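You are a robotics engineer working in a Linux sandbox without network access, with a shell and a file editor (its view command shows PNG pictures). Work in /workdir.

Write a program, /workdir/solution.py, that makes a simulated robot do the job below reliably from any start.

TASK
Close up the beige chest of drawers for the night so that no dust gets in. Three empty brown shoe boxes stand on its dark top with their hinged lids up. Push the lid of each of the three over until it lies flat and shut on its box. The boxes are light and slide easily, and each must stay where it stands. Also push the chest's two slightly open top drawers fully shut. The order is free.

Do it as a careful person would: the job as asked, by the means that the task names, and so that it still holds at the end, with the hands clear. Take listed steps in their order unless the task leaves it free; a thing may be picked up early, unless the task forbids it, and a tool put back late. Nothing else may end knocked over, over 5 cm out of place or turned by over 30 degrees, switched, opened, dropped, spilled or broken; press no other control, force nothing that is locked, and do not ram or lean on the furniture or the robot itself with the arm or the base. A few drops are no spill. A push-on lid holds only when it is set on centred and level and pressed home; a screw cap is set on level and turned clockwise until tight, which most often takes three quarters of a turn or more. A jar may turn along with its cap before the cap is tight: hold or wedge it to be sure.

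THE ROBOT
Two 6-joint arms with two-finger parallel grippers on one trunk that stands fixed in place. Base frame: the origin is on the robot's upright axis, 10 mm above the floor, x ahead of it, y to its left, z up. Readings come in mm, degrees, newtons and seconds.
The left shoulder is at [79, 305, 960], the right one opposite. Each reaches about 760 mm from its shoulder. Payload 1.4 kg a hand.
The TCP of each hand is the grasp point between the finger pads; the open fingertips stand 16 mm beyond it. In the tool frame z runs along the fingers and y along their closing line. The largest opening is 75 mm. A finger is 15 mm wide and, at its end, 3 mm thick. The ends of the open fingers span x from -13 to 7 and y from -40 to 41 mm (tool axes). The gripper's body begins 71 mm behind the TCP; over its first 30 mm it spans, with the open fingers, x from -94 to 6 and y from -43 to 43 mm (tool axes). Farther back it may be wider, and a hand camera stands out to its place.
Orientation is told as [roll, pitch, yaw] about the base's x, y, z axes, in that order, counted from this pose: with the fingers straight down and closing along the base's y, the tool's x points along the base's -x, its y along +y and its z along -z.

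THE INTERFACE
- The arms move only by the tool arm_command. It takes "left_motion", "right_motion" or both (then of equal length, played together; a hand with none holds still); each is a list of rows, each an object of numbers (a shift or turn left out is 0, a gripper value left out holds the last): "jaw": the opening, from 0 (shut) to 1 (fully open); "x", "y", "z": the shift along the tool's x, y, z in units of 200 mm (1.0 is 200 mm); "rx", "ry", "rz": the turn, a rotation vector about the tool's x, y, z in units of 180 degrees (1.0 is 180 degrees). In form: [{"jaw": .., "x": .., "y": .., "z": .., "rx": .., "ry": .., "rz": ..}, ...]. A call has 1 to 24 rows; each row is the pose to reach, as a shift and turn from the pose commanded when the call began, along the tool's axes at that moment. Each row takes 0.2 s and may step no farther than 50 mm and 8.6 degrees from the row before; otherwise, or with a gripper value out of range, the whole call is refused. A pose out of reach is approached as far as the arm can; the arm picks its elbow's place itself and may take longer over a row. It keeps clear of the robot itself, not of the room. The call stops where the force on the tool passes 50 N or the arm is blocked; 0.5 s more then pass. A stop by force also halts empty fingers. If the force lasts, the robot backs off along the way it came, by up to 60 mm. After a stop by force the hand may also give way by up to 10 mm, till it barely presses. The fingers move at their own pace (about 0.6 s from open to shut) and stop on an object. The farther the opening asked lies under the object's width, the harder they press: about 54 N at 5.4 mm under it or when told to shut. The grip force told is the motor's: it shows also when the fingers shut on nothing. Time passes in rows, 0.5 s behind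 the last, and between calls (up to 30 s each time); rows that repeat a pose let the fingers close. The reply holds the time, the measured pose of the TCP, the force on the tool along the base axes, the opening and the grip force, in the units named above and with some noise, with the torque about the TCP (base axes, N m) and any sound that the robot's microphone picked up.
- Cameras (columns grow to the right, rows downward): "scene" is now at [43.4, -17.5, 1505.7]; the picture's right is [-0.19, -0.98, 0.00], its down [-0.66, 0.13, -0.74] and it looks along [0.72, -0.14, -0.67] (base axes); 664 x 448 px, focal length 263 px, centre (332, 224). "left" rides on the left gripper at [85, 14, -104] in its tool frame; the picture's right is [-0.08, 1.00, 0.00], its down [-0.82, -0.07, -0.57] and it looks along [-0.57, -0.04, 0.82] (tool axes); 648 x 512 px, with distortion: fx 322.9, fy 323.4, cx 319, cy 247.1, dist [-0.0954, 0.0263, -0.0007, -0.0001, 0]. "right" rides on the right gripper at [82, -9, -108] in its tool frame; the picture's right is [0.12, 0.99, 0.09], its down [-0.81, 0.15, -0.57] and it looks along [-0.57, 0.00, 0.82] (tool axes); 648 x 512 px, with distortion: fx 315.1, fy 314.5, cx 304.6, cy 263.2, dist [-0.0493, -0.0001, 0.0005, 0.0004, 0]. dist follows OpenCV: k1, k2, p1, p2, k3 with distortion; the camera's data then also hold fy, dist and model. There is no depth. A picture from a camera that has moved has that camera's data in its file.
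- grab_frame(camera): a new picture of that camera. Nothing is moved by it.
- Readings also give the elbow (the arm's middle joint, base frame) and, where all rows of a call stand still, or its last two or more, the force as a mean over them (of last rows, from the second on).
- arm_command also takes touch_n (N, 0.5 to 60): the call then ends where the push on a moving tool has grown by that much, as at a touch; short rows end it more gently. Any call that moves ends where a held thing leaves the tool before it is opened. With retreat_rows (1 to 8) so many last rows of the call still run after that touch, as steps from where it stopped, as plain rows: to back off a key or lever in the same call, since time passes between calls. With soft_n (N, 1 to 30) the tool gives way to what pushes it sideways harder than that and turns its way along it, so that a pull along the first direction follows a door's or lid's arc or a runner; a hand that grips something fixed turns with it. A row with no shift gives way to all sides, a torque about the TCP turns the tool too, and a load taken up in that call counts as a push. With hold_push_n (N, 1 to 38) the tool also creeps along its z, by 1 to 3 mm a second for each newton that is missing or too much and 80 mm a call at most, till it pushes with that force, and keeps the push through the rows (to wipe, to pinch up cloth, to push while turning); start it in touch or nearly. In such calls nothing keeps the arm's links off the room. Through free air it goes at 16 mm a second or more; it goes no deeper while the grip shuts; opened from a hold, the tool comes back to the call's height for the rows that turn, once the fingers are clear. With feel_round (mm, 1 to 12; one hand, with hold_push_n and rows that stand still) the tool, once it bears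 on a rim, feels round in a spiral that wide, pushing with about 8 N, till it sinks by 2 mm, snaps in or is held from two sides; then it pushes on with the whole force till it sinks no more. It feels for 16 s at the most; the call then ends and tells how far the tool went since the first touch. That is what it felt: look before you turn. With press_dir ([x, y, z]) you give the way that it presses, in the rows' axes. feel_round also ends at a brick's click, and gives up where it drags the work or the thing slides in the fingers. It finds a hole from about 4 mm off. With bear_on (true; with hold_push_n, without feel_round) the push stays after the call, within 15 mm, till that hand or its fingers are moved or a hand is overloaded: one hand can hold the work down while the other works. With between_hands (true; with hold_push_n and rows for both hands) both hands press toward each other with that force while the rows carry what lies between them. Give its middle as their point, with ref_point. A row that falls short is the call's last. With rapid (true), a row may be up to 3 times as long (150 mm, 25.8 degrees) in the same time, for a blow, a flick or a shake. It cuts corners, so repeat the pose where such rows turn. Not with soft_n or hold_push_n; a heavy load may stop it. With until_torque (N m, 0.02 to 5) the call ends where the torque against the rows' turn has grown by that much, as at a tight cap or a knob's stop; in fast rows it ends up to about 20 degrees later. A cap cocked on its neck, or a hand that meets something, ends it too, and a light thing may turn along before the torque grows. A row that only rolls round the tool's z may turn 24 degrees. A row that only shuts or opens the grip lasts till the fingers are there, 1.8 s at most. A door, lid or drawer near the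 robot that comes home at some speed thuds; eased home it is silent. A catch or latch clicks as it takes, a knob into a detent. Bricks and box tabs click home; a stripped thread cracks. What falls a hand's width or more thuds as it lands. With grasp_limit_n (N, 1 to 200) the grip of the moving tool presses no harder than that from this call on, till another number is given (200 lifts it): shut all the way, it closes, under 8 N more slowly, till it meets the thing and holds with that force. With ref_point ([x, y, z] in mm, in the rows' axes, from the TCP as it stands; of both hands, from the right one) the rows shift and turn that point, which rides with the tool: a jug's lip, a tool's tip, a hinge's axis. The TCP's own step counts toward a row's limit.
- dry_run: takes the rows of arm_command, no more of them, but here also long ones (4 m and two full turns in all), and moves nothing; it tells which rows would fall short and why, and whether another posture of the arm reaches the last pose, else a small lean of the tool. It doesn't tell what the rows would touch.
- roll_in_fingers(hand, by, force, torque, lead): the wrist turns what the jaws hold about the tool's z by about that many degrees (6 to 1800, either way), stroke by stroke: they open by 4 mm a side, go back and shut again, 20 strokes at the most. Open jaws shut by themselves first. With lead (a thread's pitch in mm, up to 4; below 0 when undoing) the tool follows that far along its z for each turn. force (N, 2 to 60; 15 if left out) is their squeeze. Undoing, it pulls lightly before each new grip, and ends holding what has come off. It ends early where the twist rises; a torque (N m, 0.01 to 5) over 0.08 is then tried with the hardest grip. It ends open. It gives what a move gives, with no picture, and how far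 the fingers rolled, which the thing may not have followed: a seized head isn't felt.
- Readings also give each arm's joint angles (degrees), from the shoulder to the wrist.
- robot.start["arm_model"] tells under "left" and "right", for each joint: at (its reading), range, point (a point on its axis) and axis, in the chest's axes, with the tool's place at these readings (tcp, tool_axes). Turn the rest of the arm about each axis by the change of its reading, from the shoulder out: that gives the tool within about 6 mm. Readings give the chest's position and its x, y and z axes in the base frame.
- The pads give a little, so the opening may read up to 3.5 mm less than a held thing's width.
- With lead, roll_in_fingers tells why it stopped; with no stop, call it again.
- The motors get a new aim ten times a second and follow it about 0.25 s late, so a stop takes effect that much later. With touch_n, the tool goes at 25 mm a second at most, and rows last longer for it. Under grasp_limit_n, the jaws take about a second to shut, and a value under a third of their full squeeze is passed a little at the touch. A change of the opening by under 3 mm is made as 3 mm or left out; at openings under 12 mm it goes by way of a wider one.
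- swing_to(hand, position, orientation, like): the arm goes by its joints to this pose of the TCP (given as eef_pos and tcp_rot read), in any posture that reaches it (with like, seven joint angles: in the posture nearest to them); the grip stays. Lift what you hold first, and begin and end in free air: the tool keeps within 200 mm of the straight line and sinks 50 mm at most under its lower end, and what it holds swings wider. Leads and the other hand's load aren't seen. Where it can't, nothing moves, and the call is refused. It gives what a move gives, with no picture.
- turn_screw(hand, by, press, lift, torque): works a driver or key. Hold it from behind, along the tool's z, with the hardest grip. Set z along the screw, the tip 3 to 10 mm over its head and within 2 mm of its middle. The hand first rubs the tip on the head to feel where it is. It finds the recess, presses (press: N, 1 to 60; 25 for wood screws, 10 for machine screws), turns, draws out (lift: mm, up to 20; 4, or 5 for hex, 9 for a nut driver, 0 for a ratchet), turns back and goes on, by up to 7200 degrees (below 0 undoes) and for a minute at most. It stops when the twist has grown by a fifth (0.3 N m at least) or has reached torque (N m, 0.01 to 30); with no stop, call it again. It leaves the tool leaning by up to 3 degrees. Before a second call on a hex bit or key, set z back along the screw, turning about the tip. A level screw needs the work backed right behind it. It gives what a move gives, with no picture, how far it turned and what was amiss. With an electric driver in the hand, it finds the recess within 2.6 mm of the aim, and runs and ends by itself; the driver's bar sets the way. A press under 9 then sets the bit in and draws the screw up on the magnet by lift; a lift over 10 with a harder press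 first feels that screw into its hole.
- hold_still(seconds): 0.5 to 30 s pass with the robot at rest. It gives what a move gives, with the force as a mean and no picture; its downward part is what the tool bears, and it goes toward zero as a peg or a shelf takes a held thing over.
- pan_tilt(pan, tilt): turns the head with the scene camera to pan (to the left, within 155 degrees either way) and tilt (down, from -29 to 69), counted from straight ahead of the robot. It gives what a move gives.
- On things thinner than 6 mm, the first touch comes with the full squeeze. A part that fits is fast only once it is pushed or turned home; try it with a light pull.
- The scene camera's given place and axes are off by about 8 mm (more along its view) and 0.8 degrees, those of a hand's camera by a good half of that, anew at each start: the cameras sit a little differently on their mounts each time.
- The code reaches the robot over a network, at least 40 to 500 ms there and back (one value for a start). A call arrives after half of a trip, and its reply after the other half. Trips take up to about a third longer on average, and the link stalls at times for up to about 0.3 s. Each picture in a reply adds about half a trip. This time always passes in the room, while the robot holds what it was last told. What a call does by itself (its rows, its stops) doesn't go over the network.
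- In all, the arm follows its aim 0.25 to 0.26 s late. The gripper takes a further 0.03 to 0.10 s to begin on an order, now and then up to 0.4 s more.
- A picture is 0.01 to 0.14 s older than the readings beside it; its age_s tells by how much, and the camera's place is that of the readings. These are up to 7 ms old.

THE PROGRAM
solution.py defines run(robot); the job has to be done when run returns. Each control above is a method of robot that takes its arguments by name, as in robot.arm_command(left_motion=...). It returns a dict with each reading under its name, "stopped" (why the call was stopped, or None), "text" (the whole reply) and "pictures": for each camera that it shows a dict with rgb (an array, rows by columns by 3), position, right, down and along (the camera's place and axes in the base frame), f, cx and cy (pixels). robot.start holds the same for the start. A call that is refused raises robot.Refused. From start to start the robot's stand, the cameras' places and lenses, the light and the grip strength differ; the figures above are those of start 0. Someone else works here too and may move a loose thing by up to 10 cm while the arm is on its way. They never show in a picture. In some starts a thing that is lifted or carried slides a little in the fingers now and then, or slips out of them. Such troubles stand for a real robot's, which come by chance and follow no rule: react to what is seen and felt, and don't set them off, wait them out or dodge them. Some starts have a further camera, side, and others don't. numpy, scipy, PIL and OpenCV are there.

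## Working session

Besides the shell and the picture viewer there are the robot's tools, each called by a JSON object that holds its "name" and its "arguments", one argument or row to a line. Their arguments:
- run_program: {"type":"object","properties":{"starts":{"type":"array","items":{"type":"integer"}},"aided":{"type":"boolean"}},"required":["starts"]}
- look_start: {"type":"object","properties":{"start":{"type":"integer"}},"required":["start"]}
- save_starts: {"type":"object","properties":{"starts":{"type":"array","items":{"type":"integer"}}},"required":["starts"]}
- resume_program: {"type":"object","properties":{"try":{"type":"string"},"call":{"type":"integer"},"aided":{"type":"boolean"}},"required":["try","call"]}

Start 0 reads:
clock: 0.0
left_eef_pos: [291.4, 377.9, 1033.7]
left_tcp_rot: [0.4, 0.1, -0.4]
left_contact_force: [-0.7, 0.0, 0.0]
left_wrist_torque: [-0.01, -0.01, -0.01]
left_finger_gap: 74.9
left_gripper_force: 0.1
left_joint angles: [-15.5, 4.1, 0.0, 88.1, 87.8, 90.4, -16.0]
left_elbow: [97.0, 310.0, 1222.9]
right_eef_pos: [237.7, -463.0, 1034.7]
right_tcp_rot: [-0.7, -0.1, -0.1]
right_contact_force: [0.3, -0.4, 0.1]
right_wrist_torque: [-0.03, 0.02, 0.0]
right_finger_gap: 74.9
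right_gripper_force: 0.0
right_joint angles: [-36.0, 1.3, 0.0, 90.7, 87.5, 90.5, -36.0]
right_elbow: [81.0, -314.9, 1224.1]
chest position: [-0.0, 0.1, 959.8]
chest axes: [[1.0, 0.0, 0.0], [0.0, 1.0, 0.0], [0.0, 0.0, 1.0]]
head pan, tilt: [-11.0, 42.4]
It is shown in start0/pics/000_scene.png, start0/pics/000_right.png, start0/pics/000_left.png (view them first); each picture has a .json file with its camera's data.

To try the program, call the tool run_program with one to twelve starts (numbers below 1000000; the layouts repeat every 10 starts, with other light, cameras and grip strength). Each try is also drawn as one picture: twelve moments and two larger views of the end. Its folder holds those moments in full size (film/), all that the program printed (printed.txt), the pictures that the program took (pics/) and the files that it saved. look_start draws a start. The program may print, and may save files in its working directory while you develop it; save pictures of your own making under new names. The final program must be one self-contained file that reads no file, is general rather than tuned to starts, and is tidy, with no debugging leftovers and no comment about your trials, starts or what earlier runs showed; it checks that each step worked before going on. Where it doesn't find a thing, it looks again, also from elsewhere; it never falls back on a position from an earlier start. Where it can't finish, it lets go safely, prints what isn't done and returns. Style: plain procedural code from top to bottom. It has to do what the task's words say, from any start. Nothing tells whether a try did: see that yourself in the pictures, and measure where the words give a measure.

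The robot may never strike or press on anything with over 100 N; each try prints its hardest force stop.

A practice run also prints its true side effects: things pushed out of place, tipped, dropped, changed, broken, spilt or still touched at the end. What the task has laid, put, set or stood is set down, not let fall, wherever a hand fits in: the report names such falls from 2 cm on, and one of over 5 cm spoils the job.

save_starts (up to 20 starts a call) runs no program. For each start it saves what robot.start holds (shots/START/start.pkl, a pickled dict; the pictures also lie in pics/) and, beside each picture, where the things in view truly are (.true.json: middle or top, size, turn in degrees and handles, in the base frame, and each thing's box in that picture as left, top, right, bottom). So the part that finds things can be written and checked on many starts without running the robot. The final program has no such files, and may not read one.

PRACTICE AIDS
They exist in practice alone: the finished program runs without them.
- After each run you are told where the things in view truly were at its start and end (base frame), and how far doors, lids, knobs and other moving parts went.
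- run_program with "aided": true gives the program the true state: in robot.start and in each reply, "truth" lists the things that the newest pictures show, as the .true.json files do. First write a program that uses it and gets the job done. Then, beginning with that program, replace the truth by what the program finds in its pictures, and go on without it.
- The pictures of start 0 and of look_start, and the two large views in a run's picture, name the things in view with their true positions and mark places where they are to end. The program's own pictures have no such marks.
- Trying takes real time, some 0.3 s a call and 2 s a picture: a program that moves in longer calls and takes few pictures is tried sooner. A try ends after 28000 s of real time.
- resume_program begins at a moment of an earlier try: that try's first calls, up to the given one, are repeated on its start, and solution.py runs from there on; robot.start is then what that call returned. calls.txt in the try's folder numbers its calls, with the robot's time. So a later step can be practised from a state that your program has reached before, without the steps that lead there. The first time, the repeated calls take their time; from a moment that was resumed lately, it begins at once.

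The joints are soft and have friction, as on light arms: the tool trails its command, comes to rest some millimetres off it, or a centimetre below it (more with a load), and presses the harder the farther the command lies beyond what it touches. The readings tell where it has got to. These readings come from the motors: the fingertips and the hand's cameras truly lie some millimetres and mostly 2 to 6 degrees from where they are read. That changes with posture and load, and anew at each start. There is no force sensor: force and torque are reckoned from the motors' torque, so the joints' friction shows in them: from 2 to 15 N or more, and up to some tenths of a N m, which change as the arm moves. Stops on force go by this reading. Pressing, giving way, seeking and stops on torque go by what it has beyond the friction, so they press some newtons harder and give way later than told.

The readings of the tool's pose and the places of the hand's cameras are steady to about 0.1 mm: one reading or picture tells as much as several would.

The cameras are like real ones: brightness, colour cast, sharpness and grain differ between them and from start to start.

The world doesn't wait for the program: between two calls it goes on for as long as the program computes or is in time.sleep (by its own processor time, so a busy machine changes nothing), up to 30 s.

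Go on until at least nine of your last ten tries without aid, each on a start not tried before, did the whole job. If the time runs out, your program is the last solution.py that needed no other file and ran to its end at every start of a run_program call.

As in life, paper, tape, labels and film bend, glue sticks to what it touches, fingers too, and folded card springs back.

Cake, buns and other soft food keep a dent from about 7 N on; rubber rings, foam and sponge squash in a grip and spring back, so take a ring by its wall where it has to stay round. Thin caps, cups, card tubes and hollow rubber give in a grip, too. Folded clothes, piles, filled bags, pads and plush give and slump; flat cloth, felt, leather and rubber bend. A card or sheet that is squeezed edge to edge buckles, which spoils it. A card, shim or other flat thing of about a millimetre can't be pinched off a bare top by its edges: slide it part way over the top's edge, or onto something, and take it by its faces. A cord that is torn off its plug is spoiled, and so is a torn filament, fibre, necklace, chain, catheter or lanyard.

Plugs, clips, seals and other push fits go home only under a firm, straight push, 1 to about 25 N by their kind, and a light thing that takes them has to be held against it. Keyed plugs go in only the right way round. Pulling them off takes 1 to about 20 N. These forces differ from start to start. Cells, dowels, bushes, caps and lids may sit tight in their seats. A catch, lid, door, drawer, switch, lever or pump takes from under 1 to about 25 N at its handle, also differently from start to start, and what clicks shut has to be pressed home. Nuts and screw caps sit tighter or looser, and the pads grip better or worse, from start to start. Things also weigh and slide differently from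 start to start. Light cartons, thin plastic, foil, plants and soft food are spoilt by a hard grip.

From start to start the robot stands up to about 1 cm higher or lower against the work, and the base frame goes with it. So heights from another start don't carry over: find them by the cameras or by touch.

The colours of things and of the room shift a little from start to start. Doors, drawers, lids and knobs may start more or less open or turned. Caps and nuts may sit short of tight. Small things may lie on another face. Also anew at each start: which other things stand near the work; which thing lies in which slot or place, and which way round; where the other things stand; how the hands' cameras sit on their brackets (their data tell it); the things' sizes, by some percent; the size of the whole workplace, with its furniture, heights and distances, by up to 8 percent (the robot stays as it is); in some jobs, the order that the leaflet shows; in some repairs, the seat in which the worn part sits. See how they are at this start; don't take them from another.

```bash
cd /workdir; ls -laR . | head -50; cat start0/pics/*.json; nproc; free -g; python3 -V
```

```text
.:
total 16
drwxr-xr-x  4 agent agent 4096 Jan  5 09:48 .
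drwxr-xr-x 22 root  root  4096 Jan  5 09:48 ..
drwxr-xr-x  2 agent agent 4096 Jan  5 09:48 pics
drwxr-xr-x  3 agent agent 4096 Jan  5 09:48 start0

./pics:
total 8
drwxr-xr-x 2 agent agent 4096 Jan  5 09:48 .
drwxr-xr-x 4 agent agent 4096 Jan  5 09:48 ..

./start0:
total 12
drwxr-xr-x 3 agent agent 4096 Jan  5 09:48 .
drwxr-xr-x 4 agent agent 4096 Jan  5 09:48 ..
drwxr-xr-x 2 agent agent 4096 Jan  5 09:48 pics

./start0/pics:
total 1436
drwxr-xr-x 2 agent agent   4096 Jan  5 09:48 .
drwxr-xr-x 3 agent agent   4096 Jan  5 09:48 ..
-rw-r--r-- 1 agent agent    277 Jan  1  1970 000_left.json
-rw-r--r-- 1 agent agent 422853 Jan  1  1970 000_left.png
-rw-r--r-- 1 agent agent    278 Jan  1  1970 000_right.json
-rw-r--r-- 1 agent agent 479425 Jan  1  1970 000_right.png
-rw-r--r-- 1 agent agent    196 Jan  1  1970 000_scene.json
-rw-r--r-- 1 agent agent 536602 Jan  1  1970 000_scene.png
{"position": [205.1, 392.2, 1138.3], "right": [0.0879, 0.9961, 0.0096], "down": [0.8203, -0.0777, 0.5667], "along": [0.5651, -0.0419, -0.8239], "f": 322.9, "cx": 319.0, "cy": 247.1, "fy": 323.4, "dist": [-0.0954, 0.0263, -0.0007, -0.0001, 0], "model": "radial", "age_s": 0.021}{"position": [154.8, -471.0, 1142.3], "right": [-0.1173, 0.9884, -0.0971], "down": [0.8101, 0.1518, 0.5664], "along": [0.5745, -0.0122, -0.8184], "f": 315.1, "cx": 304.6, "cy": 263.2, "fy": 314.5, "dist": [-0.0493, -0.0001, 0.0005, 0.0004, 0], "model": "radial", "age_s": 0.032}{"position": [43.4, -17.5, 1505.7], "right": [-0.1914, -0.9815, 0.0], "down": [-0.6621, 0.1291, -0.7382], "along": [0.7246, -0.1413, -0.6746], "f": 262.6, "cx": 332.0, "cy": 224.0, "age_s": 0.027}2
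               total        used        free      shared  buff/cache   available
Mem:               3           0           3           0           0           3
Swap:              0           0           0
Python 3.13.15
```

View /workdir/start0/pics/000_scene.png

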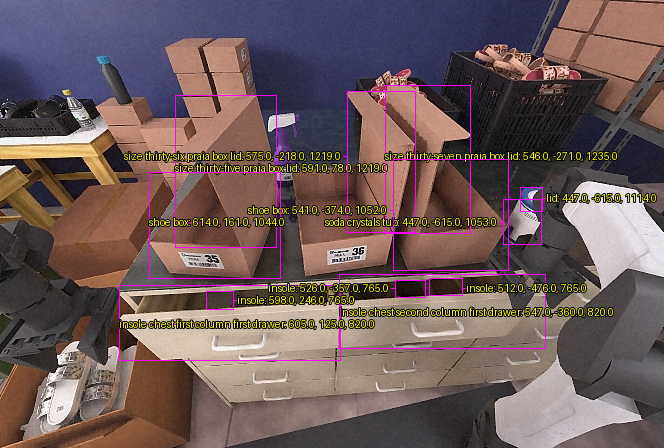

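View /workdir/start0/pics/000_left.png

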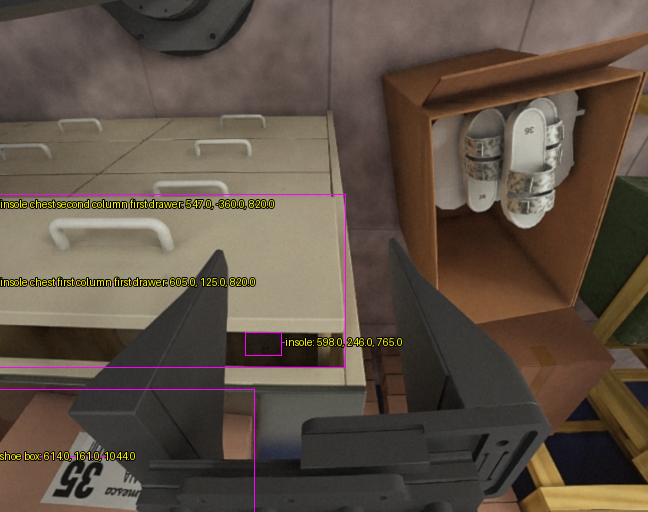

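View /workdir/start0/pics/000_right.png

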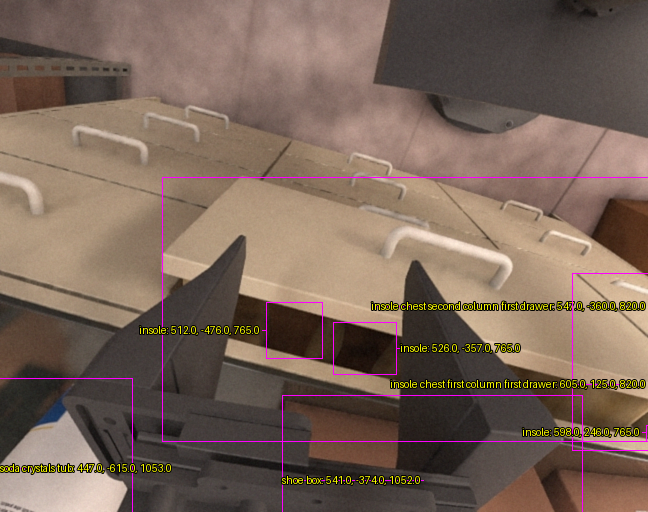

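{"name": "save_starts", "arguments": {
  "starts": [0,1,2,3,4,5,6,7,8,9,10,11,12,13,14,15,16,17,18,19]
}}

```text
shots/0: start.pkl, pics/000_scene.true.json, pics/000_right.true.json, pics/000_left.true.json
shots/1: start.pkl, pics/000_scene.true.json, pics/000_right.true.json, pics/000_left.true.json, pics/000_side.true.json
shots/2: start.pkl, pics/000_scene.true.json, pics/000_right.true.json, pics/000_left.true.json, pics/000_side.true.json
shots/3: start.pkl, pics/000_scene.true.json, pics/000_right.true.json, pics/000_left.true.json, pics/000_side.true.json
shots/4: start.pkl, pics/000_scene.true.json, pics/000_right.true.json, pics/000_left.true.json, pics/000_side.true.json
shots/5: start.pkl, pics/000_scene.true.json, pics/000_right.true.json, pics/000_left.true.json, pics/000_side.true.json
shots/6: start.pkl, pics/000_scene.true.json, pics/000_right.true.json, pics/000_left.true.json, pics/000_side.true.json
shots/7: start.pkl, pics/000_scene.true.json, pics/000_right.true.json, pics/000_left.true.json, pics/000_side.true.json
shots/8: start.pkl, pics/000_scene.true.json, pics/000_right.true.json, pics/000_left.true.json
shots/9: start.pkl, pics/000_scene.true.json, pics/000_right.true.json, pics/000_left.true.json, pics/000_side.true.json
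shots/10: start.pkl, pics/000_scene.true.json, pics/000_right.true.json, pics/000_left.true.json, pics/000_side.true.json
shots/11: start.pkl, pics/000_scene.true.json, pics/000_right.true.json, pics/000_left.true.json, pics/000_side.true.json
shots/12: start.pkl, pics/000_scene.true.json, pics/000_right.true.json, pics/000_left.true.json, pics/000_side.true.json
shots/13: start.pkl, pics/000_scene.true.json, pics/000_right.true.json, pics/000_left.true.json, pics/000_side.true.json
shots/14: start.pkl, pics/000_scene.true.json, pics/000_right.true.json, pics/000_left.true.json, pics/000_side.true.json
shots/15: start.pkl, pics/000_scene.true.json, pics/000_right.true.json, pics/000_left.true.json, pics/000_side.true.json
shots/16: start.pkl, pics/000_scene.true.json, pics/000_right.true.json, pics/000_left.true.json, pics/000_side.true.json
shots/17: start.pkl, pics/000_scene.true.json, pics/000_right.true.json, pics/000_left.true.json, pics/000_side.true.json
shots/18: start.pkl, pics/000_scene.true.json, pics/000_right.true.json, pics/000_left.true.json
shots/19: start.pkl, pics/000_scene.true.json, pics/000_right.true.json, pics/000_left.true.json
```

```bash
cd /workdir; ls shots/1 shots/1/pics; cat shots/0/pics/000_scene.true.json; python3 -c "
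import pickle
d=pickle.load(open('shots/1/start.pkl','rb'))
for k,v in d.items():
    if k=='pictures':
        for c,p in v.items(): print(c,{a:(b if a!='rgb' else b.shape) for a,b in p.items()})
    else: print(k,repr(v))
"
```

```text
shots/1:
pics
start.pkl

shots/1/pics:
000_left.json
000_left.png
000_left.true.json
000_right.json
000_right.png
000_right.true.json
000_scene.json
000_scene.png
000_scene.true.json
000_side.json
000_side.png
000_side.true.json
{"time_s": 0.0, "things": [{"name": "size thirty-five praia box lid", "centre": [591.0, 78.0, 1219.0], "handles": [[600.0, 108.0, 1302.0]], "moves": "turns", "axis": [0.97, -0.26, 0.0], "pivot": [588.0, 64.0, 1100.0], "now": 85.2, "shut_open": [0.0, 165.0], "box": [175, 95, 276, 247]}, {"name": "size thirty-seven praia box lid", "centre": [546.0, -271.0, 1235.0], "handles": [[545.0, -291.0, 1322.0]], "moves": "turns", "axis": [-1.0, 0.05, 0.0], "pivot": [546.0, -274.0, 1116.0], "now": 93.0, "shut_open": [0.0, 165.0], "box": [385, 85, 470, 233]}, {"name": "size thirty-six praia box lid", "centre": [575.0, -218.0, 1219.0], "handles": [[575.0, -194.0, 1305.0]], "moves": "turns", "axis": [1.0, -0.01, 0.0], "pivot": [575.0, -222.0, 1100.0], "now": 90.1, "shut_open": [0.0, 165.0], "box": [347, 91, 415, 232]}, {"name": "insole chest second column first drawer", "centre": [547.0, -360.0, 820.0], "handles": [[287.0, -329.0, 864.0]], "moves": "slides", "axis": [-0.99, 0.12, 0.0], "now": 60.0, "shut_open": [0.0, 420.0], "box": [339, 274, 545, 348]}, {"name": "insole chest first column first drawer", "centre": [605.0, 125.0, 820.0], "handles": [[345.0, 156.0, 864.0]], "moves": "slides", "axis": [-0.99, 0.12, 0.0], "now": 60.0, "shut_open": [0.0, 420.0], "box": [119, 285, 340, 360]}, {"name": "soda crystals tub", "centre": [447.0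, -615.0, 1053.0], "size": [104.0, 104.0, 125.0], "yaw": -8.0, "tilt": 0, "foot_top_z": [990.0, 1115.0], "box": [503, 199, 541, 244]}, {"name": "lid", "centre": [447.0, -615.0, 1114.0], "size": [112.0, 112.0, 10.0], "yaw": -8.0, "tilt": 0, "foot_top_z": [1109.0, 1119.0], "box": [520, 187, 542, 211]}, {"name": "shoe box", "centre": [541.0, -374.0, 1052.0], "size": [300.0, 201.0, 124.0], "yaw": -3.0, "tilt": 0, "foot_top_z": [990.0, 1114.0], "box": [393, 159, 508, 270]}, {"name": "insole", "centre": [512.0, -476.0, 765.0], "size": [236.0, 87.0, 6.0], "yaw": 176.0, "tilt": 0, "foot_top_z": [762.0, 768.0], "box": [429, 278, 462, 295]}, {"name": "shoe box", "centre": [614.0, 161.0, 1044.0], "size": [300.0, 201.0, 108.0], "yaw": 165.0, "tilt": 0, "foot_top_z": [990.0, 1098.0], "box": [149, 172, 280, 278]}, {"name": "insole", "centre": [526.0, -357.0, 765.0], "size": [229.0, 85.0, 6.0], "yaw": 174.0, "tilt": 0, "foot_top_z": [762.0, 768.0], "box": [395, 280, 425, 297]}, {"name": "insole", "centre": [598.0, 246.0, 765.0], "size": [223.0, 83.0, 6.0], "yaw": 174.0, "tilt": 0, "foot_top_z": [762.0, 768.0], "box": [206, 291, 233, 309]}]}stopped None
text 'clock: 0.0\nleft_eef_pos: [305.7, 300.2, 1033.0]\nleft_tcp_rot: [-0.5, -0.1, 0.0]\nleft_contact_force: [0.5, 1.2, 0.3]\nleft_wrist_torque: [-0.04, 0.01, -0.01]\nleft_finger_gap: 75.0\nleft_gripper_force: 0.0\nleft_joint angles: [-0.3, 4.8, 0.0, 87.5, 87.7, 89.5, -0.4]\nleft_elbow: [101.9, 299.8, 1222.9]\nright_eef_pos: [236.9, -463.1, 1034.6]\nright_tcp_rot: [-0.5, 0.0, -0.3]\nright_contact_force: [0.5, -0.3, -0.2]\nright_wrist_torque: [-0.05, -0.02, 0.0]\nright_finger_gap: 75.0\nright_gripper_force: 0.0\nright_joint angles: [-36.2, 1.3, 0.0, 90.8, 87.5, 90.4, -35.9]\nright_elbow: [81.0, -315.0, 1223.8]\nchest position: [-0.0, -0.1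, 959.9]\nchest axes: [[1.0, 0.0, 0.0], [0.0, 1.0, 0.0], [0.0, 0.0, 1.0]]\nhead pan, tilt: [13.9, 47.8]'
clock 0.0
left_eef_pos [305.7, 300.2, 1033.0]
left_tcp_rot [-0.5, -0.1, 0.0]
left_contact_force [0.5, 1.2, 0.3]
left_wrist_torque [-0.04, 0.01, -0.01]
left_finger_gap 75.0
left_gripper_force 0.0
left_joint angles [-0.3, 4.8, 0.0, 87.5, 87.7, 89.5, -0.4]
left_elbow [101.9, 299.8, 1222.9]
right_eef_pos [236.9, -463.1, 1034.6]
right_tcp_rot [-0.5, 0.0, -0.3]
right_contact_force [0.5, -0.3, -0.2]
right_wrist_torque [-0.05, -0.02, 0.0]
right_finger_gap 75.0
right_gripper_force 0.0
right_joint angles [-36.2, 1.3, 0.0, 90.8, 87.5, 90.4, -35.9]
right_elbow [81.0, -315.0, 1223.8]
chest position [-0.0, -0.1, 959.9]
chest axes [[1.0, 0.0, 0.0], [0.0, 1.0, 0.0], [0.0, 0.0, 1.0]]
head pan, tilt [13.9, 47.8]
scene {'position': array([  37.6,   20.7, 1497.4]), 'right': array([ 0.2394, -0.9709,  0.    ]), 'down': array([-0.7187, -0.1772, -0.6723]), 'along': array([ 0.6528,  0.161 , -0.7403]), 'f': 308.6, 'cx': 332.0, 'cy': 224.0, 'age_s': 0.026, 'rgb': (448, 664, 3)}
right {'position': array([ 155.9, -469.4, 1137.9]), 'right': array([-0.0065,  0.9999, -0.0128]), 'down': array([0.8233, 0.0126, 0.5676]), 'along': array([ 0.5677, -0.0069, -0.8233]), 'f': 328.7, 'cx': 325.3, 'cy': 267.5, 'fy': 329.0, 'dist': array([-0.0669, -0.0013,  0.0022,  0.0023,  0.    ]), 'model': 'radial', 'age_s': 0.033, 'rgb': (512, 648, 3)}
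left {'position': array([ 224.4,  308.2, 1136.3]), 'right': array([0.0996, 0.9944, 0.0362]), 'down': array([ 0.7489, -0.099 ,  0.6552]), 'along': array([ 0.6551, -0.0382, -0.7546]), 'f': 347.7, 'cx': 328.6, 'cy': 240.6, 'fy': 348.8, 'dist': array([-0.0828,  0.0067,  0.0005,  0.001 ,  0.    ]), 'model': 'radial', 'age_s': 0.047, 'rgb': (512, 648, 3)}
side {'position': array([ 538.1, -147. , 2145. ]), 'right': array([0.931 , 0.3649, 0.    ]), 'down': array([ 0.3506, -0.8945, -0.2775]), 'along': array([-0.1013,  0.2584, -0.9607]), 'f': 431.1, 'cx': 340.5, 'cy': 191.4, 'fy': 430.9, 'dist': array([ 0.0596, -0.0178, -0.0006,  0.0001,  0.    ]), 'model': 'radial', 'age_s': 0.1, 'rgb': (376, 664, 3)}
arm_model {'left': {'at': [-0.3, 4.77, 0.0, 87.47, 87.68, 89.53, -0.35], 'range': [[-148.0, 173.0], [-88.0, 118.0], [0.0, 0.0], [2.0, 175.0], [-88.0, 88.0], [2.0, 178.0], [-118.0, 118.0]], 'point': [[60.0, 300.0, -40.9], [80.0, 300.1, 0.0], [80.0, 300.1, 0.0], [102.0, 300.2, 263.1], [349.1, 301.5, 313.5], [388.7, 301.7, 239.5], [349.3, 301.2, 204.2]], 'axis': [[0.0, 0.0, -1.0], [-0.0053, 1.0, 0.0], [0.0, 0.0, 0.0], [-0.0053, 1.0, 0.0], [-0.0053, 1.0, 0.0], [1.0, 0.0053, 0.0015], [-0.0015, 0.0082, 1.0]], 'slides': [False, False, False, False, False, False, False], 'tcp': [305.5, 300.2, 73.1], 'tool_axes': [[-1.0, 0.0008, -0.0015], [0.0008, 1.0, -0.0082], [0.0015, -0.0082, -1.0]]}, 'right': {'at': [-36.2, 1.32, 0.0, 90.81, 87.52, 90.42, -35.94], 'range': [[-148.0, 173.0], [-88.0, 118.0], [0.0, 0.0], [2.0, 175.0], [-88.0, 88.0], [2.0, 178.0], [-118.0, 118.0]], 'point': [[60.0, -300.0, -40.9], [76.2, -311.8, 0.0], [76.2, -311.8, 0.0], [81.0, -315.4, 263.9], [280.4, -461.3, 314.8], [312.6, -484.9, 241.1], [280.8, -461.9, 205.5]], 'axis': [[0.0, 0.0, 1.0], [0.5906, 0.807, 0.0], [0.0, 0.0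, 0.0], [0.5906, 0.807, 0.0], [0.5906, 0.807, 0.0], [-0.8069, 0.5906, -0.0062], [0.0007, -0.0095, -1.0]], 'slides': [False, False, False, False, False, False, False], 'tcp': [236.9, -463.0, 74.5], 'tool_axes': [[-1.0, 0.0046, -0.0008], [0.0046, 0.9999, -0.0095], [0.0007, -0.0095, -1.0]]}}
```

```bash
cd /workdir; mkdir -p v; cat > mont.py <<'E'
import pickle,sys,numpy as np,cv2
def mont(ims,n,W=664,H=448):
    out=[]
    for im in ims:
        s=min(W/im.shape[1],H/im.shape[0]); r=cv2.resize(im,None,fx=s,fy=s,interpolation=cv2.INTER_AREA if s<1 else cv2.INTER_CUBIC)[:H,:W]
        c=np.zeros((H,W,3),np.uint8); c[:r.shape[0],:r.shape[1]]=r; out.append(c)
    while len(out)%n: out.append(np.zeros((H,W,3),np.uint8))
    return np.vstack([np.hstack(out[i:i+n]) for i in range(0,len(out),n)])
if __name__=='__main__':
    for g,rng in enumerate([range(0,4),range(4,8),range(8,12)]):
        ims=[]
        for s in rng:
            d=pickle.load(open(f'shots/{s}/start.pkl','rb'))
            im=d['pictures']['scene']['rgb'][:,:,::-1].copy(); cv2.putText(im,str(s),(5,25),0,1,(0,255,0),2); ims.append(im)
        cv2.imwrite(f'v/m{g}.png',mont(ims,2,900,608))
E
python3 mont.py; pip list 2>/dev/null
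```

```text
(no output)
```

View /workdir/v/m0.png

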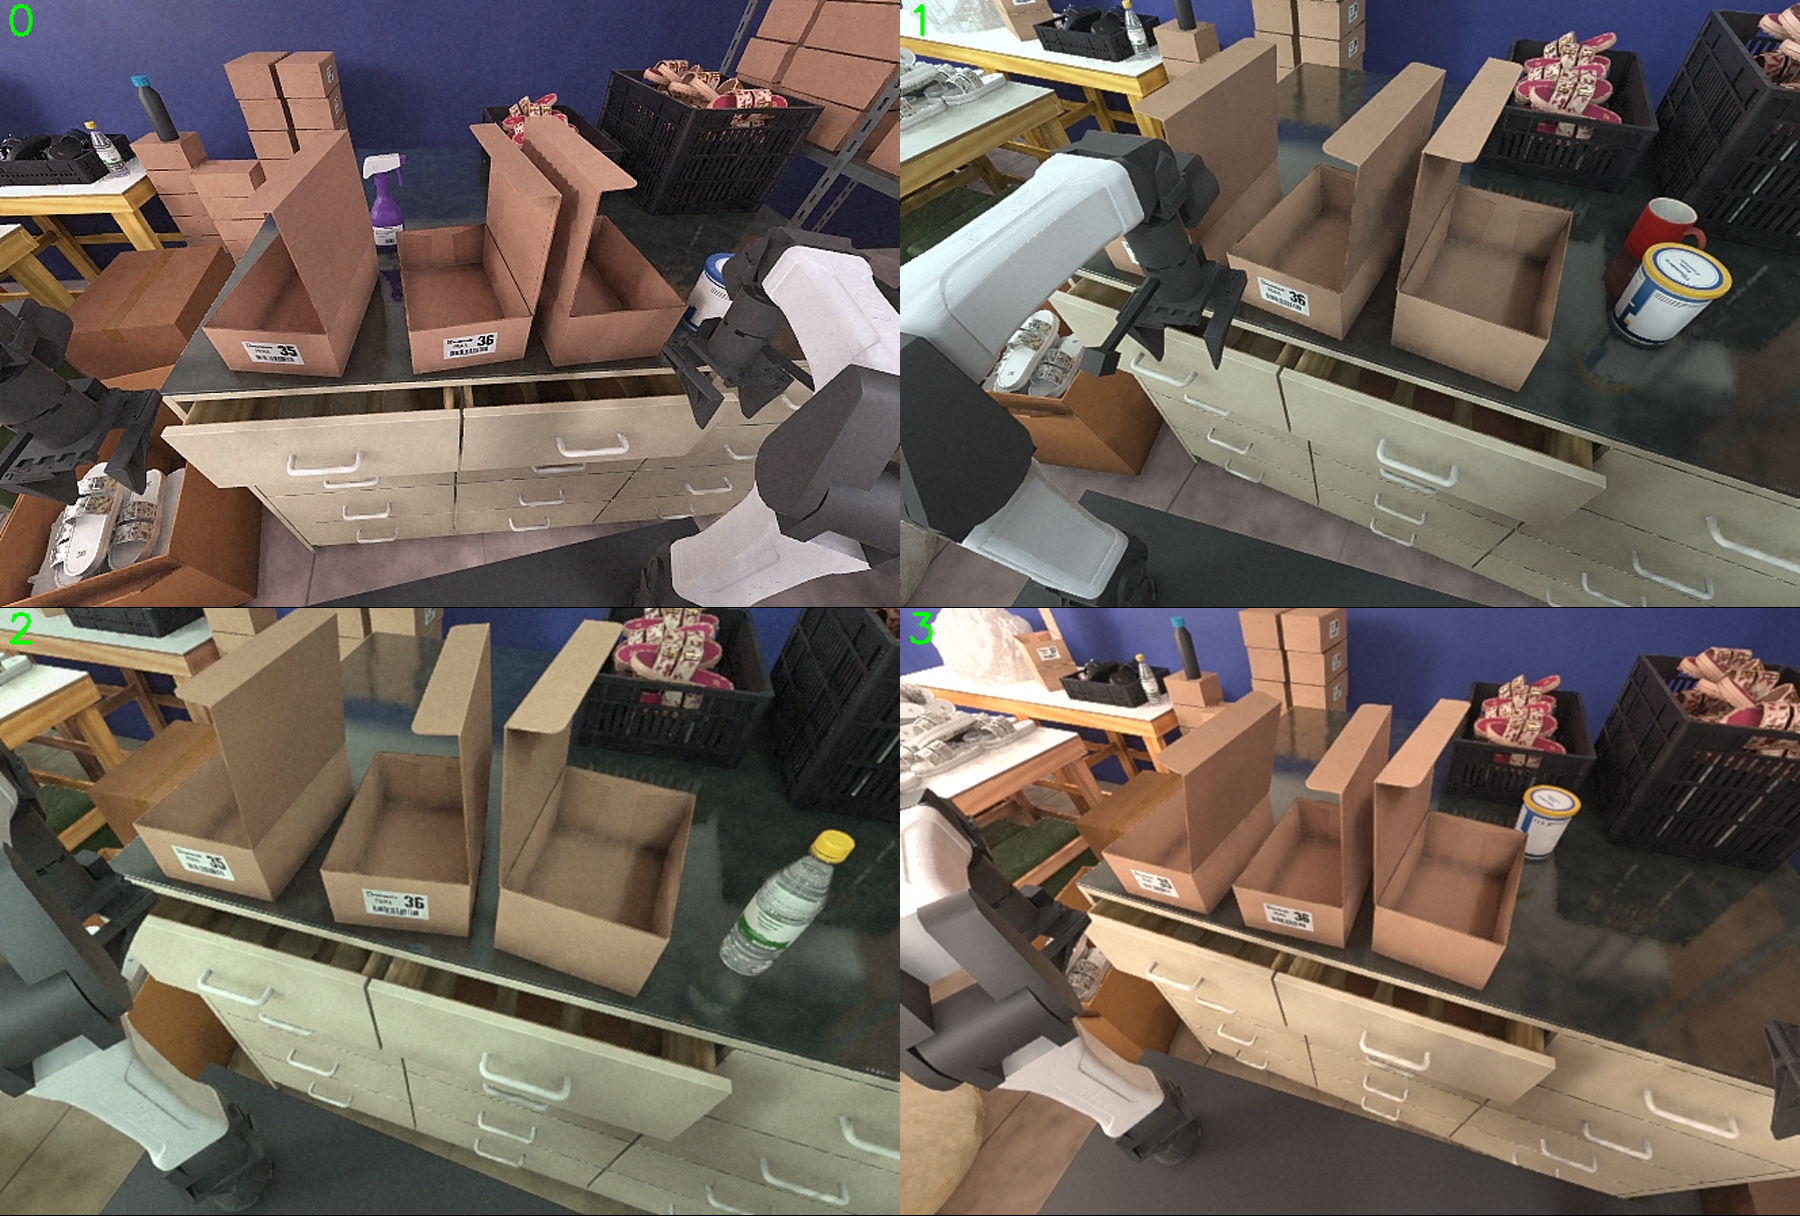

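View /workdir/v/m1.png

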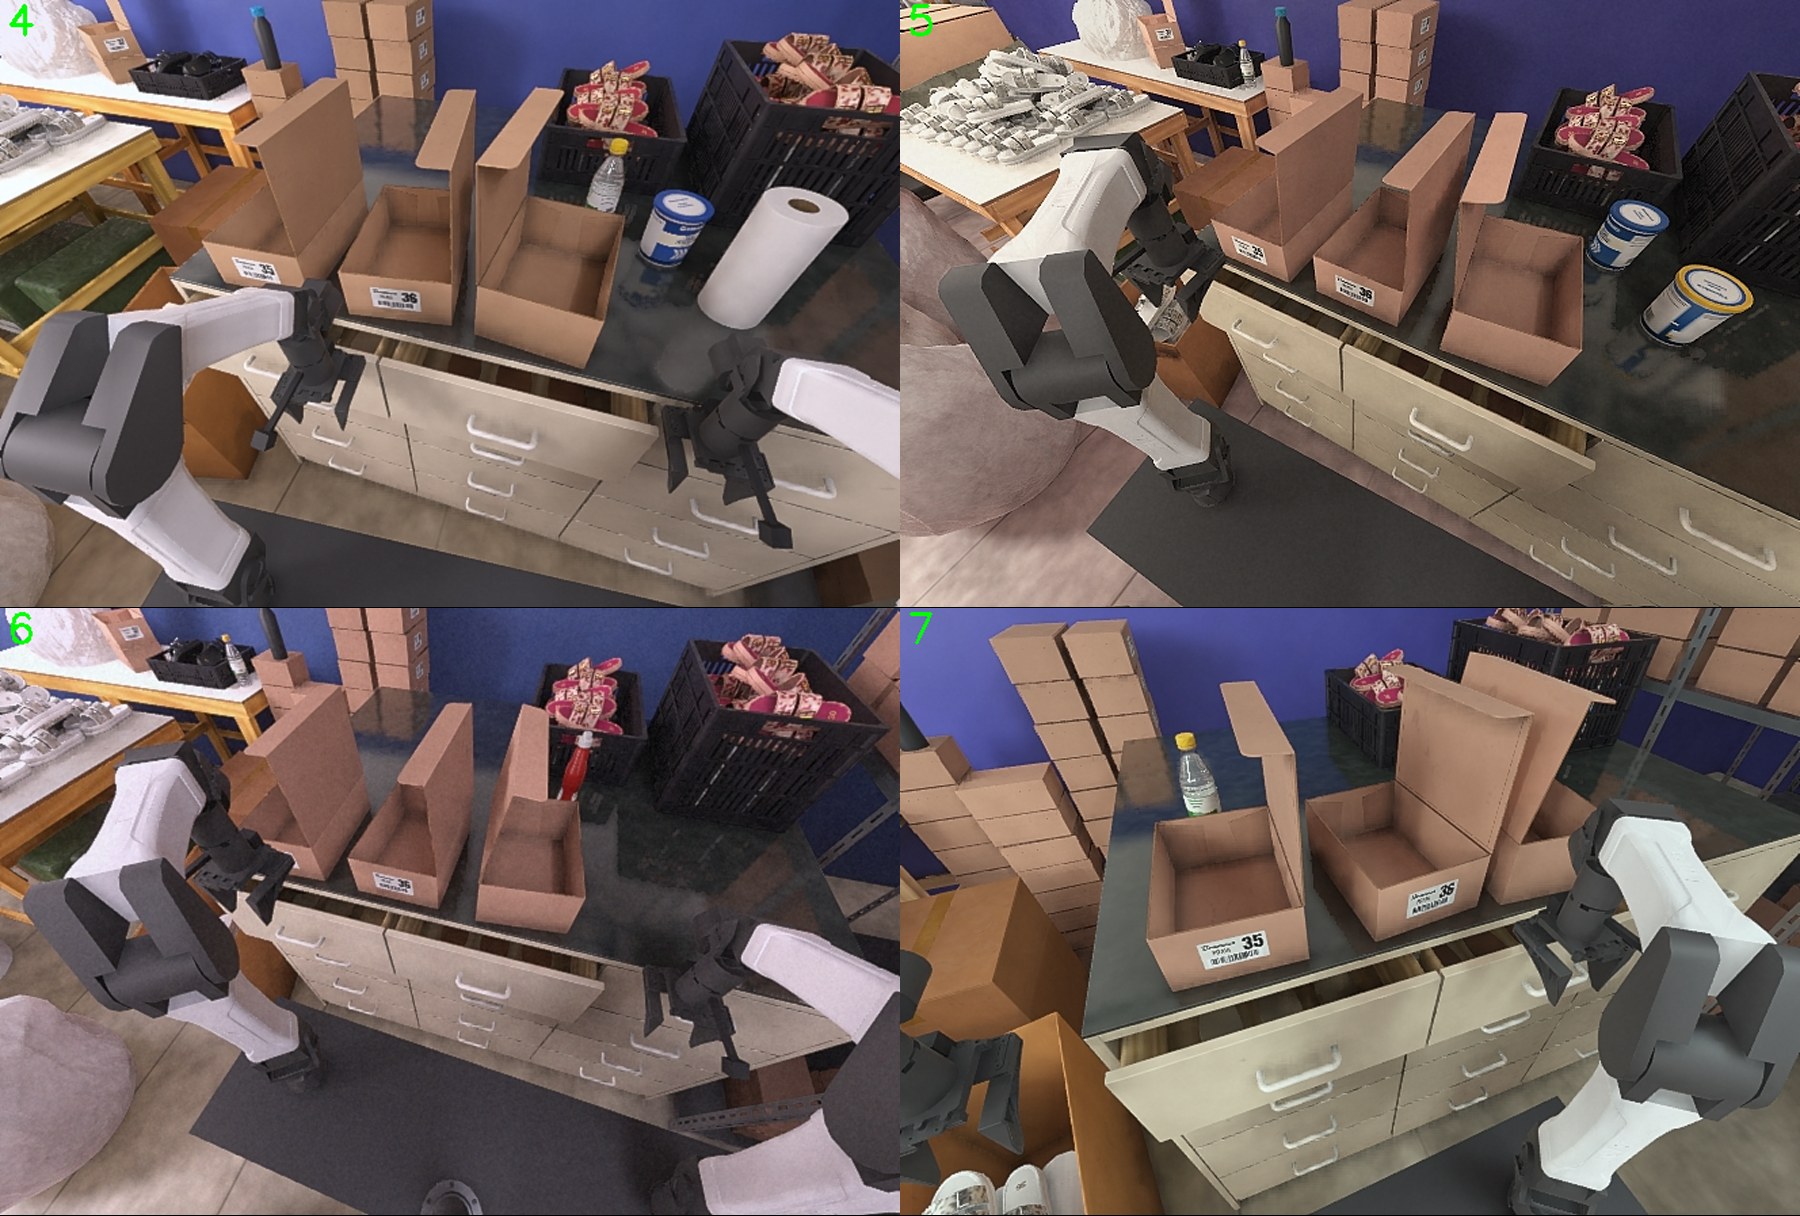

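View /workdir/v/m2.png

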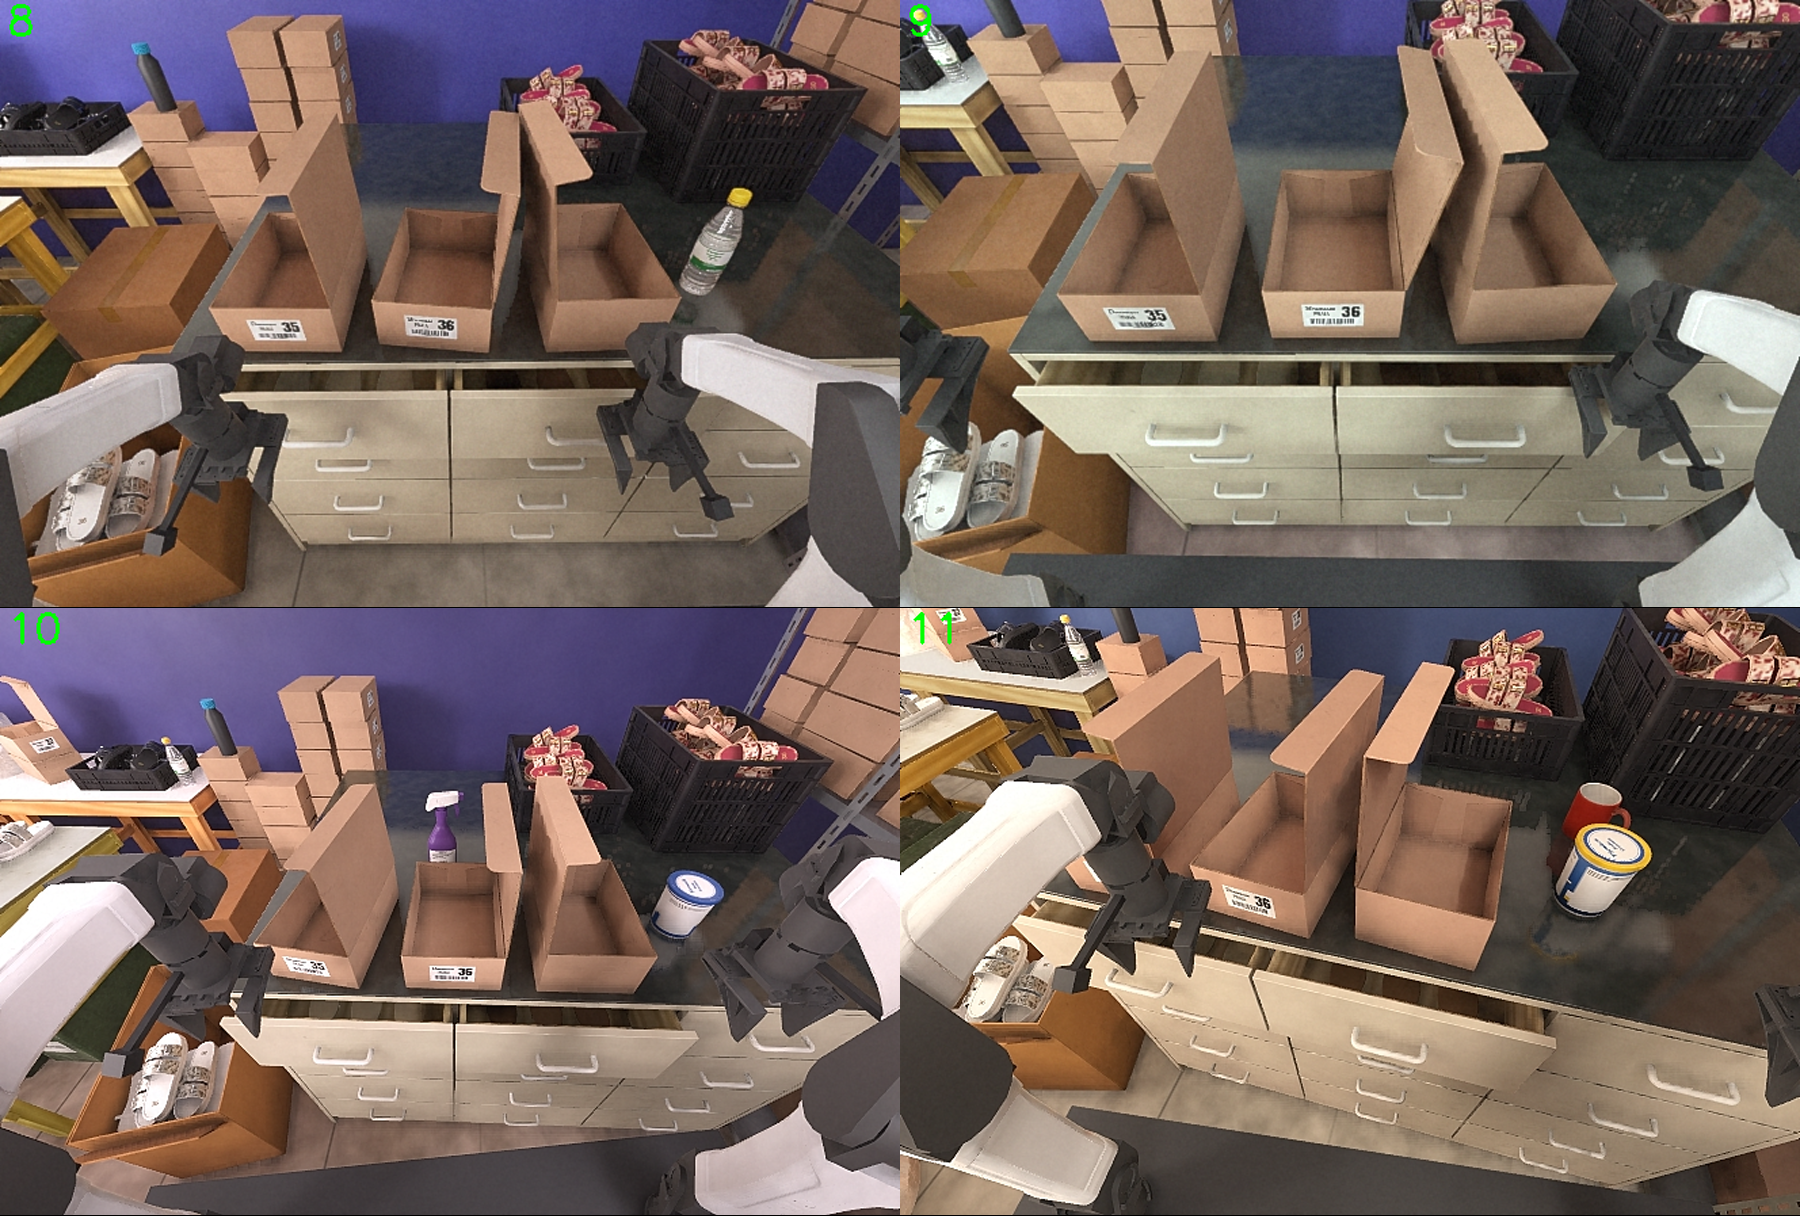

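```bash
cd /workdir; cat > tr.py <<'E'
import json,glob,pickle,sys,numpy as np
def things(s):
    T={}
    for f in glob.glob(f'shots/{s}/pics/*.true.json'):
        for t in json.load(open(f))['things']:
            T[(t['name'],tuple(t['centre']))]=t
    return list(T.values())
if __name__=='__main__':
  for s in map(int,sys.argv[1:]):
    d=pickle.load(open(f'shots/{s}/start.pkl','rb'))
    print('==',s,d['head pan, tilt'],d['pictures']['scene']['f'],d['left_eef_pos'],d['right_eef_pos'])
    for t in sorted(things(s),key=lambda t:(t.get('moves','z'),-t['centre'][1])):
        n=t['name']
        I=lambda v:[int(x) for x in v]
        if n=='insole':continue
        if t.get('moves')=='turns': print(' lid',n[12:17],I(t['pivot']),'ax',round(np.degrees(np.arctan2(t['axis'][1],t['axis'][0]))),t['now'])
        elif t.get('moves'): print(' dr',n[13:20],I(t['handles'][0]),round(np.degrees(np.arctan2(-t['axis'][1],-t['axis'][0]))),t['now'])
        else: print('  ',n,I(t['centre']),I(t['size']),t['yaw'],t['foot_top_z'][0])
E
python3 tr.py 0 1 2 3 4 5 6 7 8 9 10 11
```

```text
== 0 [-11.0, 42.4] 262.6 [291.4, 377.9, 1033.7] [237.7, -463.0, 1034.7]
 dr first c [345, 156, 864] -7 60.0
 dr second  [287, -329, 864] -7 60.0
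 lid five  [588, 64, 1100] ax -15 85.2
 lid six p [575, -222, 1100] ax -1 90.1
 lid seven [546, -274, 1116] ax 177 93.0
   shoe box [614, 161, 1044] [300, 201, 108] 165.0 990.0
   shoe box [541, -374, 1052] [300, 201, 124] -3.0 990.0
   soda crystals tub [447, -615, 1053] [104, 104, 125] -8.0 990.0
   lid [447, -615, 1114] [112, 112, 10] -8.0 1109.0
== 1 [13.9, 47.8] 308.6 [305.7, 300.2, 1033.0] [236.9, -463.1, 1034.6]
 dr first c [364, 449, 837] -7 57.3
 dr second  [309, -14, 837] -7 57.3
 dr third c [310, -483, 837] -7 0.0
 lid five  [611, 358, 1063] ax -6 97.0
 lid six p [571, 101, 1063] ax -12 96.0
 lid seven [582, 29, 1078] ax 169 87.6
   shoe box [620, 453, 1010] [286, 192, 103] 174.0 958.0
   shoe box [591, 195, 1010] [286, 192, 103] 168.0 958.0
   shoe box [564, -65, 1017] [286, 192, 118] -11.0 958.0
   soda crystals tub [583, -324, 1018] [99, 99, 120] 29.0 958.0
   lid [583, -324, 1077] [107, 107, 9] 29.0 1072.0
== 2 [20.7, 49.7] 345.2 [158.0, 537.5, 1033.7] [237.0, -463.3, 1034.7]
 dr first c [267, 485, 845] 2 57.5
 dr second  [286, 17, 845] 2 57.5
 dr third c [363, -448, 845] 2 0.0
 lid five  [520, 443, 1071] ax 3 97.0
 lid six p [554, 172, 1071] ax 12 85.3
 lid seven [552, 93, 1087] ax 176 93.0
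   shoe box [514, 540, 1018] [288, 193, 104] -177.0 966.0
   water bottle [507, -216, 1068] [61, 61, 204] -121.0 966.0
   lid [507, -216, 1167] [30, 30, 12] -121.0 1161.0
== 3 [16.2, 48.9] 264.6 [166.1, 537.7, 1037.2] [237.0, -463.4, 1034.7]
 dr first c [296, 481, 846] -3 58.0
 dr second  [268, 10, 846] -3 58.0
 dr third c [297, -464, 846] -3 0.0
 lid five  [539, 401, 1075] ax -3 108.0
 lid six p [534, 133, 1075] ax 0 89.9
 lid seven [540, 63, 1090] ax 171 93.0
   shoe box [544, 498, 1021] [290, 194, 104] 177.0 968.0
== 4 [10.6, 46.1] 290.5 [305.2, 300.1, 884.7] [307.0, -301.7, 884.0]
 dr first c [400, 463, 836] -6 57.6
 dr second  [354, -4, 836] -6 57.6
 dr third c [366, -476, 836] -6 0.0
 lid five  [649, 379, 1063] ax -3 90.7
 lid six p [636, 116, 1063] ax 2 89.3
 lid seven [621, 39, 1078] ax 168 93.0
   shoe box [655, 475, 1009] [288, 193, 104] 176.0 957.0
   shoe box [632, 213, 1009] [288, 193, 104] -178.0 957.0
   shoe box [602, -56, 1017] [288, 193, 119] -12.0 957.0
   kitchen roll [637, -393, 1068] [108, 108, 221] -72.0 957.0
== 5 [25.9, 50.0] 253.1 [235.8, 459.6, 1034.5] [235.5, -459.6, 1034.9]
 dr first c [338, 447, 819] -3 56.1
 dr second  [313, -9, 819] -3 56.1
 dr third c [343, -467, 819] -3 0.0
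 lid five  [577, 377, 1040] ax -3 97.0
 lid six p [570, 123, 1040] ax -4 85.6
 lid seven [556, 50, 1055] ax -178 100.4
   shoe box [582, 470, 988] [280, 188, 101] 177.0 937.0
   shoe box [576, 216, 988] [280, 188, 101] 176.0 937.0
   lid [655, -334, 1053] [105, 105, 9] 71.0 1049.0
   soda crystals tub [655, -334, 996] [97, 97, 117] 71.0 937.0
== 6 [17.5, 54.0] 248.9 [236.5, 462.6, 1034.4] [309.2, -300.3, 885.2]
 dr first c [303, 498, 815] 2 55.4
 dr second  [317, 48, 815] 2 55.4
 dr third c [387, -401, 815] 2 0.0
 lid five  [549, 455, 1033] ax 5 87.1
 lid six p [553, 181, 1033] ax 2 85.5
 lid seven [549, 115, 1048] ax -172 79.9
   shoe box [542, 548, 982] [277, 186, 100] -176.0 932.0
   shoe box [551, 274, 982] [277, 186, 100] -178.0 932.0
   shoe box [561, 23, 989] [277, 186, 114] 8.0 932.0
== 7 [-21.4, 42.7] 294.4 [305.1, 297.4, 1032.8] [236.4, -463.4, 1034.3]
 dr first c [325, -61, 898] -2 61.5
 dr second  [311, -561, 898] -2 61.5
 lid five  [594, -130, 1141] ax -4 91.8
 lid six p [600, -426, 1141] ax 3 91.1
 lid seven [586, -489, 1157] ax 175 80.1
   shoe box [601, -27, 1083] [308, 206, 111] 176.0 1028.0
   shoe box [594, -323, 1083] [308, 206, 111] -176.0 1028.0
   shoe box [576, -592, 1091] [308, 206, 127] -5.0 1028.0
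== 8 [-1.4, 43.7] 314.0 [301.9, 298.0, 894.0] [307.5, -297.9, 884.3]
 dr first c [412, 226, 836] -1 56.8
 dr second  [404, -236, 836] -1 56.8
 lid five  [658, 171, 1059] ax -2 86.0
 lid six p [647, -93, 1059] ax -7 96.0
 lid seven [648, -170, 1075] ax -179 100.1
   shoe box [662, 266, 1006] [284, 190, 102] 178.0 955.0
   shoe box [649, -265, 1014] [284, 190, 117] 1.0 955.0
   water bottle [669, -498, 1056] [60, 60, 202] -118.0 955.0
== 9 [0.9, 49.2] 338.0 [235.0, 459.7, 1033.6] [293.8, -378.1, 884.6]
 dr first c [325, 258, 830] 1 57.4
 dr second  [329, -208, 830] 1 57.4
 lid five  [574, 203, 1057] ax 1 89.9
 lid six p [584, -69, 1057] ax 1 101.8
 lid seven [572, -145, 1072] ax -176 93.0
   shoe box [573, 299, 1003] [287, 192, 103] -180.0 951.0
   shoe box [578, -241, 1011] [287, 192, 119] 4.0 951.0
== 10 [-5.2, 44.6] 256.1 [305.0, 300.5, 1033.3] [239.5, -461.0, 1034.4]
 dr first c [348, 198, 794] -7 55.2
 dr second  [295, -248, 794] -7 55.2
 lid five  [572, 113, 1012] ax -15 85.2
 lid six p [549, -142, 1012] ax -7 90.1
 lid seven [541, -211, 1027] ax 173 93.0
   shoe box [596, 203, 961] [276, 185, 99] 165.0 911.0
   shoe box [560, -50, 961] [276, 185, 99] 173.0 911.0
   shoe box [530, -302, 968] [276, 185, 114] -7.0 911.0
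   lid [549, -543, 1025] [103, 103, 9] -8.0 1021.0
   soda crystals tub [549, -543, 968] [95, 95, 115] -8.0 911.0
== 11 [7.6, 49.2] 299.7 [305.5, 300.3, 1033.2] [237.0, -462.9, 1034.5]
 dr first c [364, 449, 837] -7 57.3
 dr second  [309, -14, 837] -7 57.3
 dr third c [310, -483, 837] -7 0.0
 lid five  [611, 358, 1063] ax -6 97.0
 lid six p [571, 101, 1063] ax -12 96.0
 lid seven [582, 29, 1078] ax 169 87.6
   shoe box [620, 453, 1010] [286, 192, 103] 174.0 958.0
   shoe box [591, 195, 1010] [286, 192, 103] 168.0 958.0
   shoe box [564, -65, 1017] [286, 192, 118] -11.0 958.0
   soda crystals tub [583, -324, 1018] [99, 99, 120] 29.0 958.0
   lid [583, -324, 1077] [107, 107, 9] 29.0 1072.0
```

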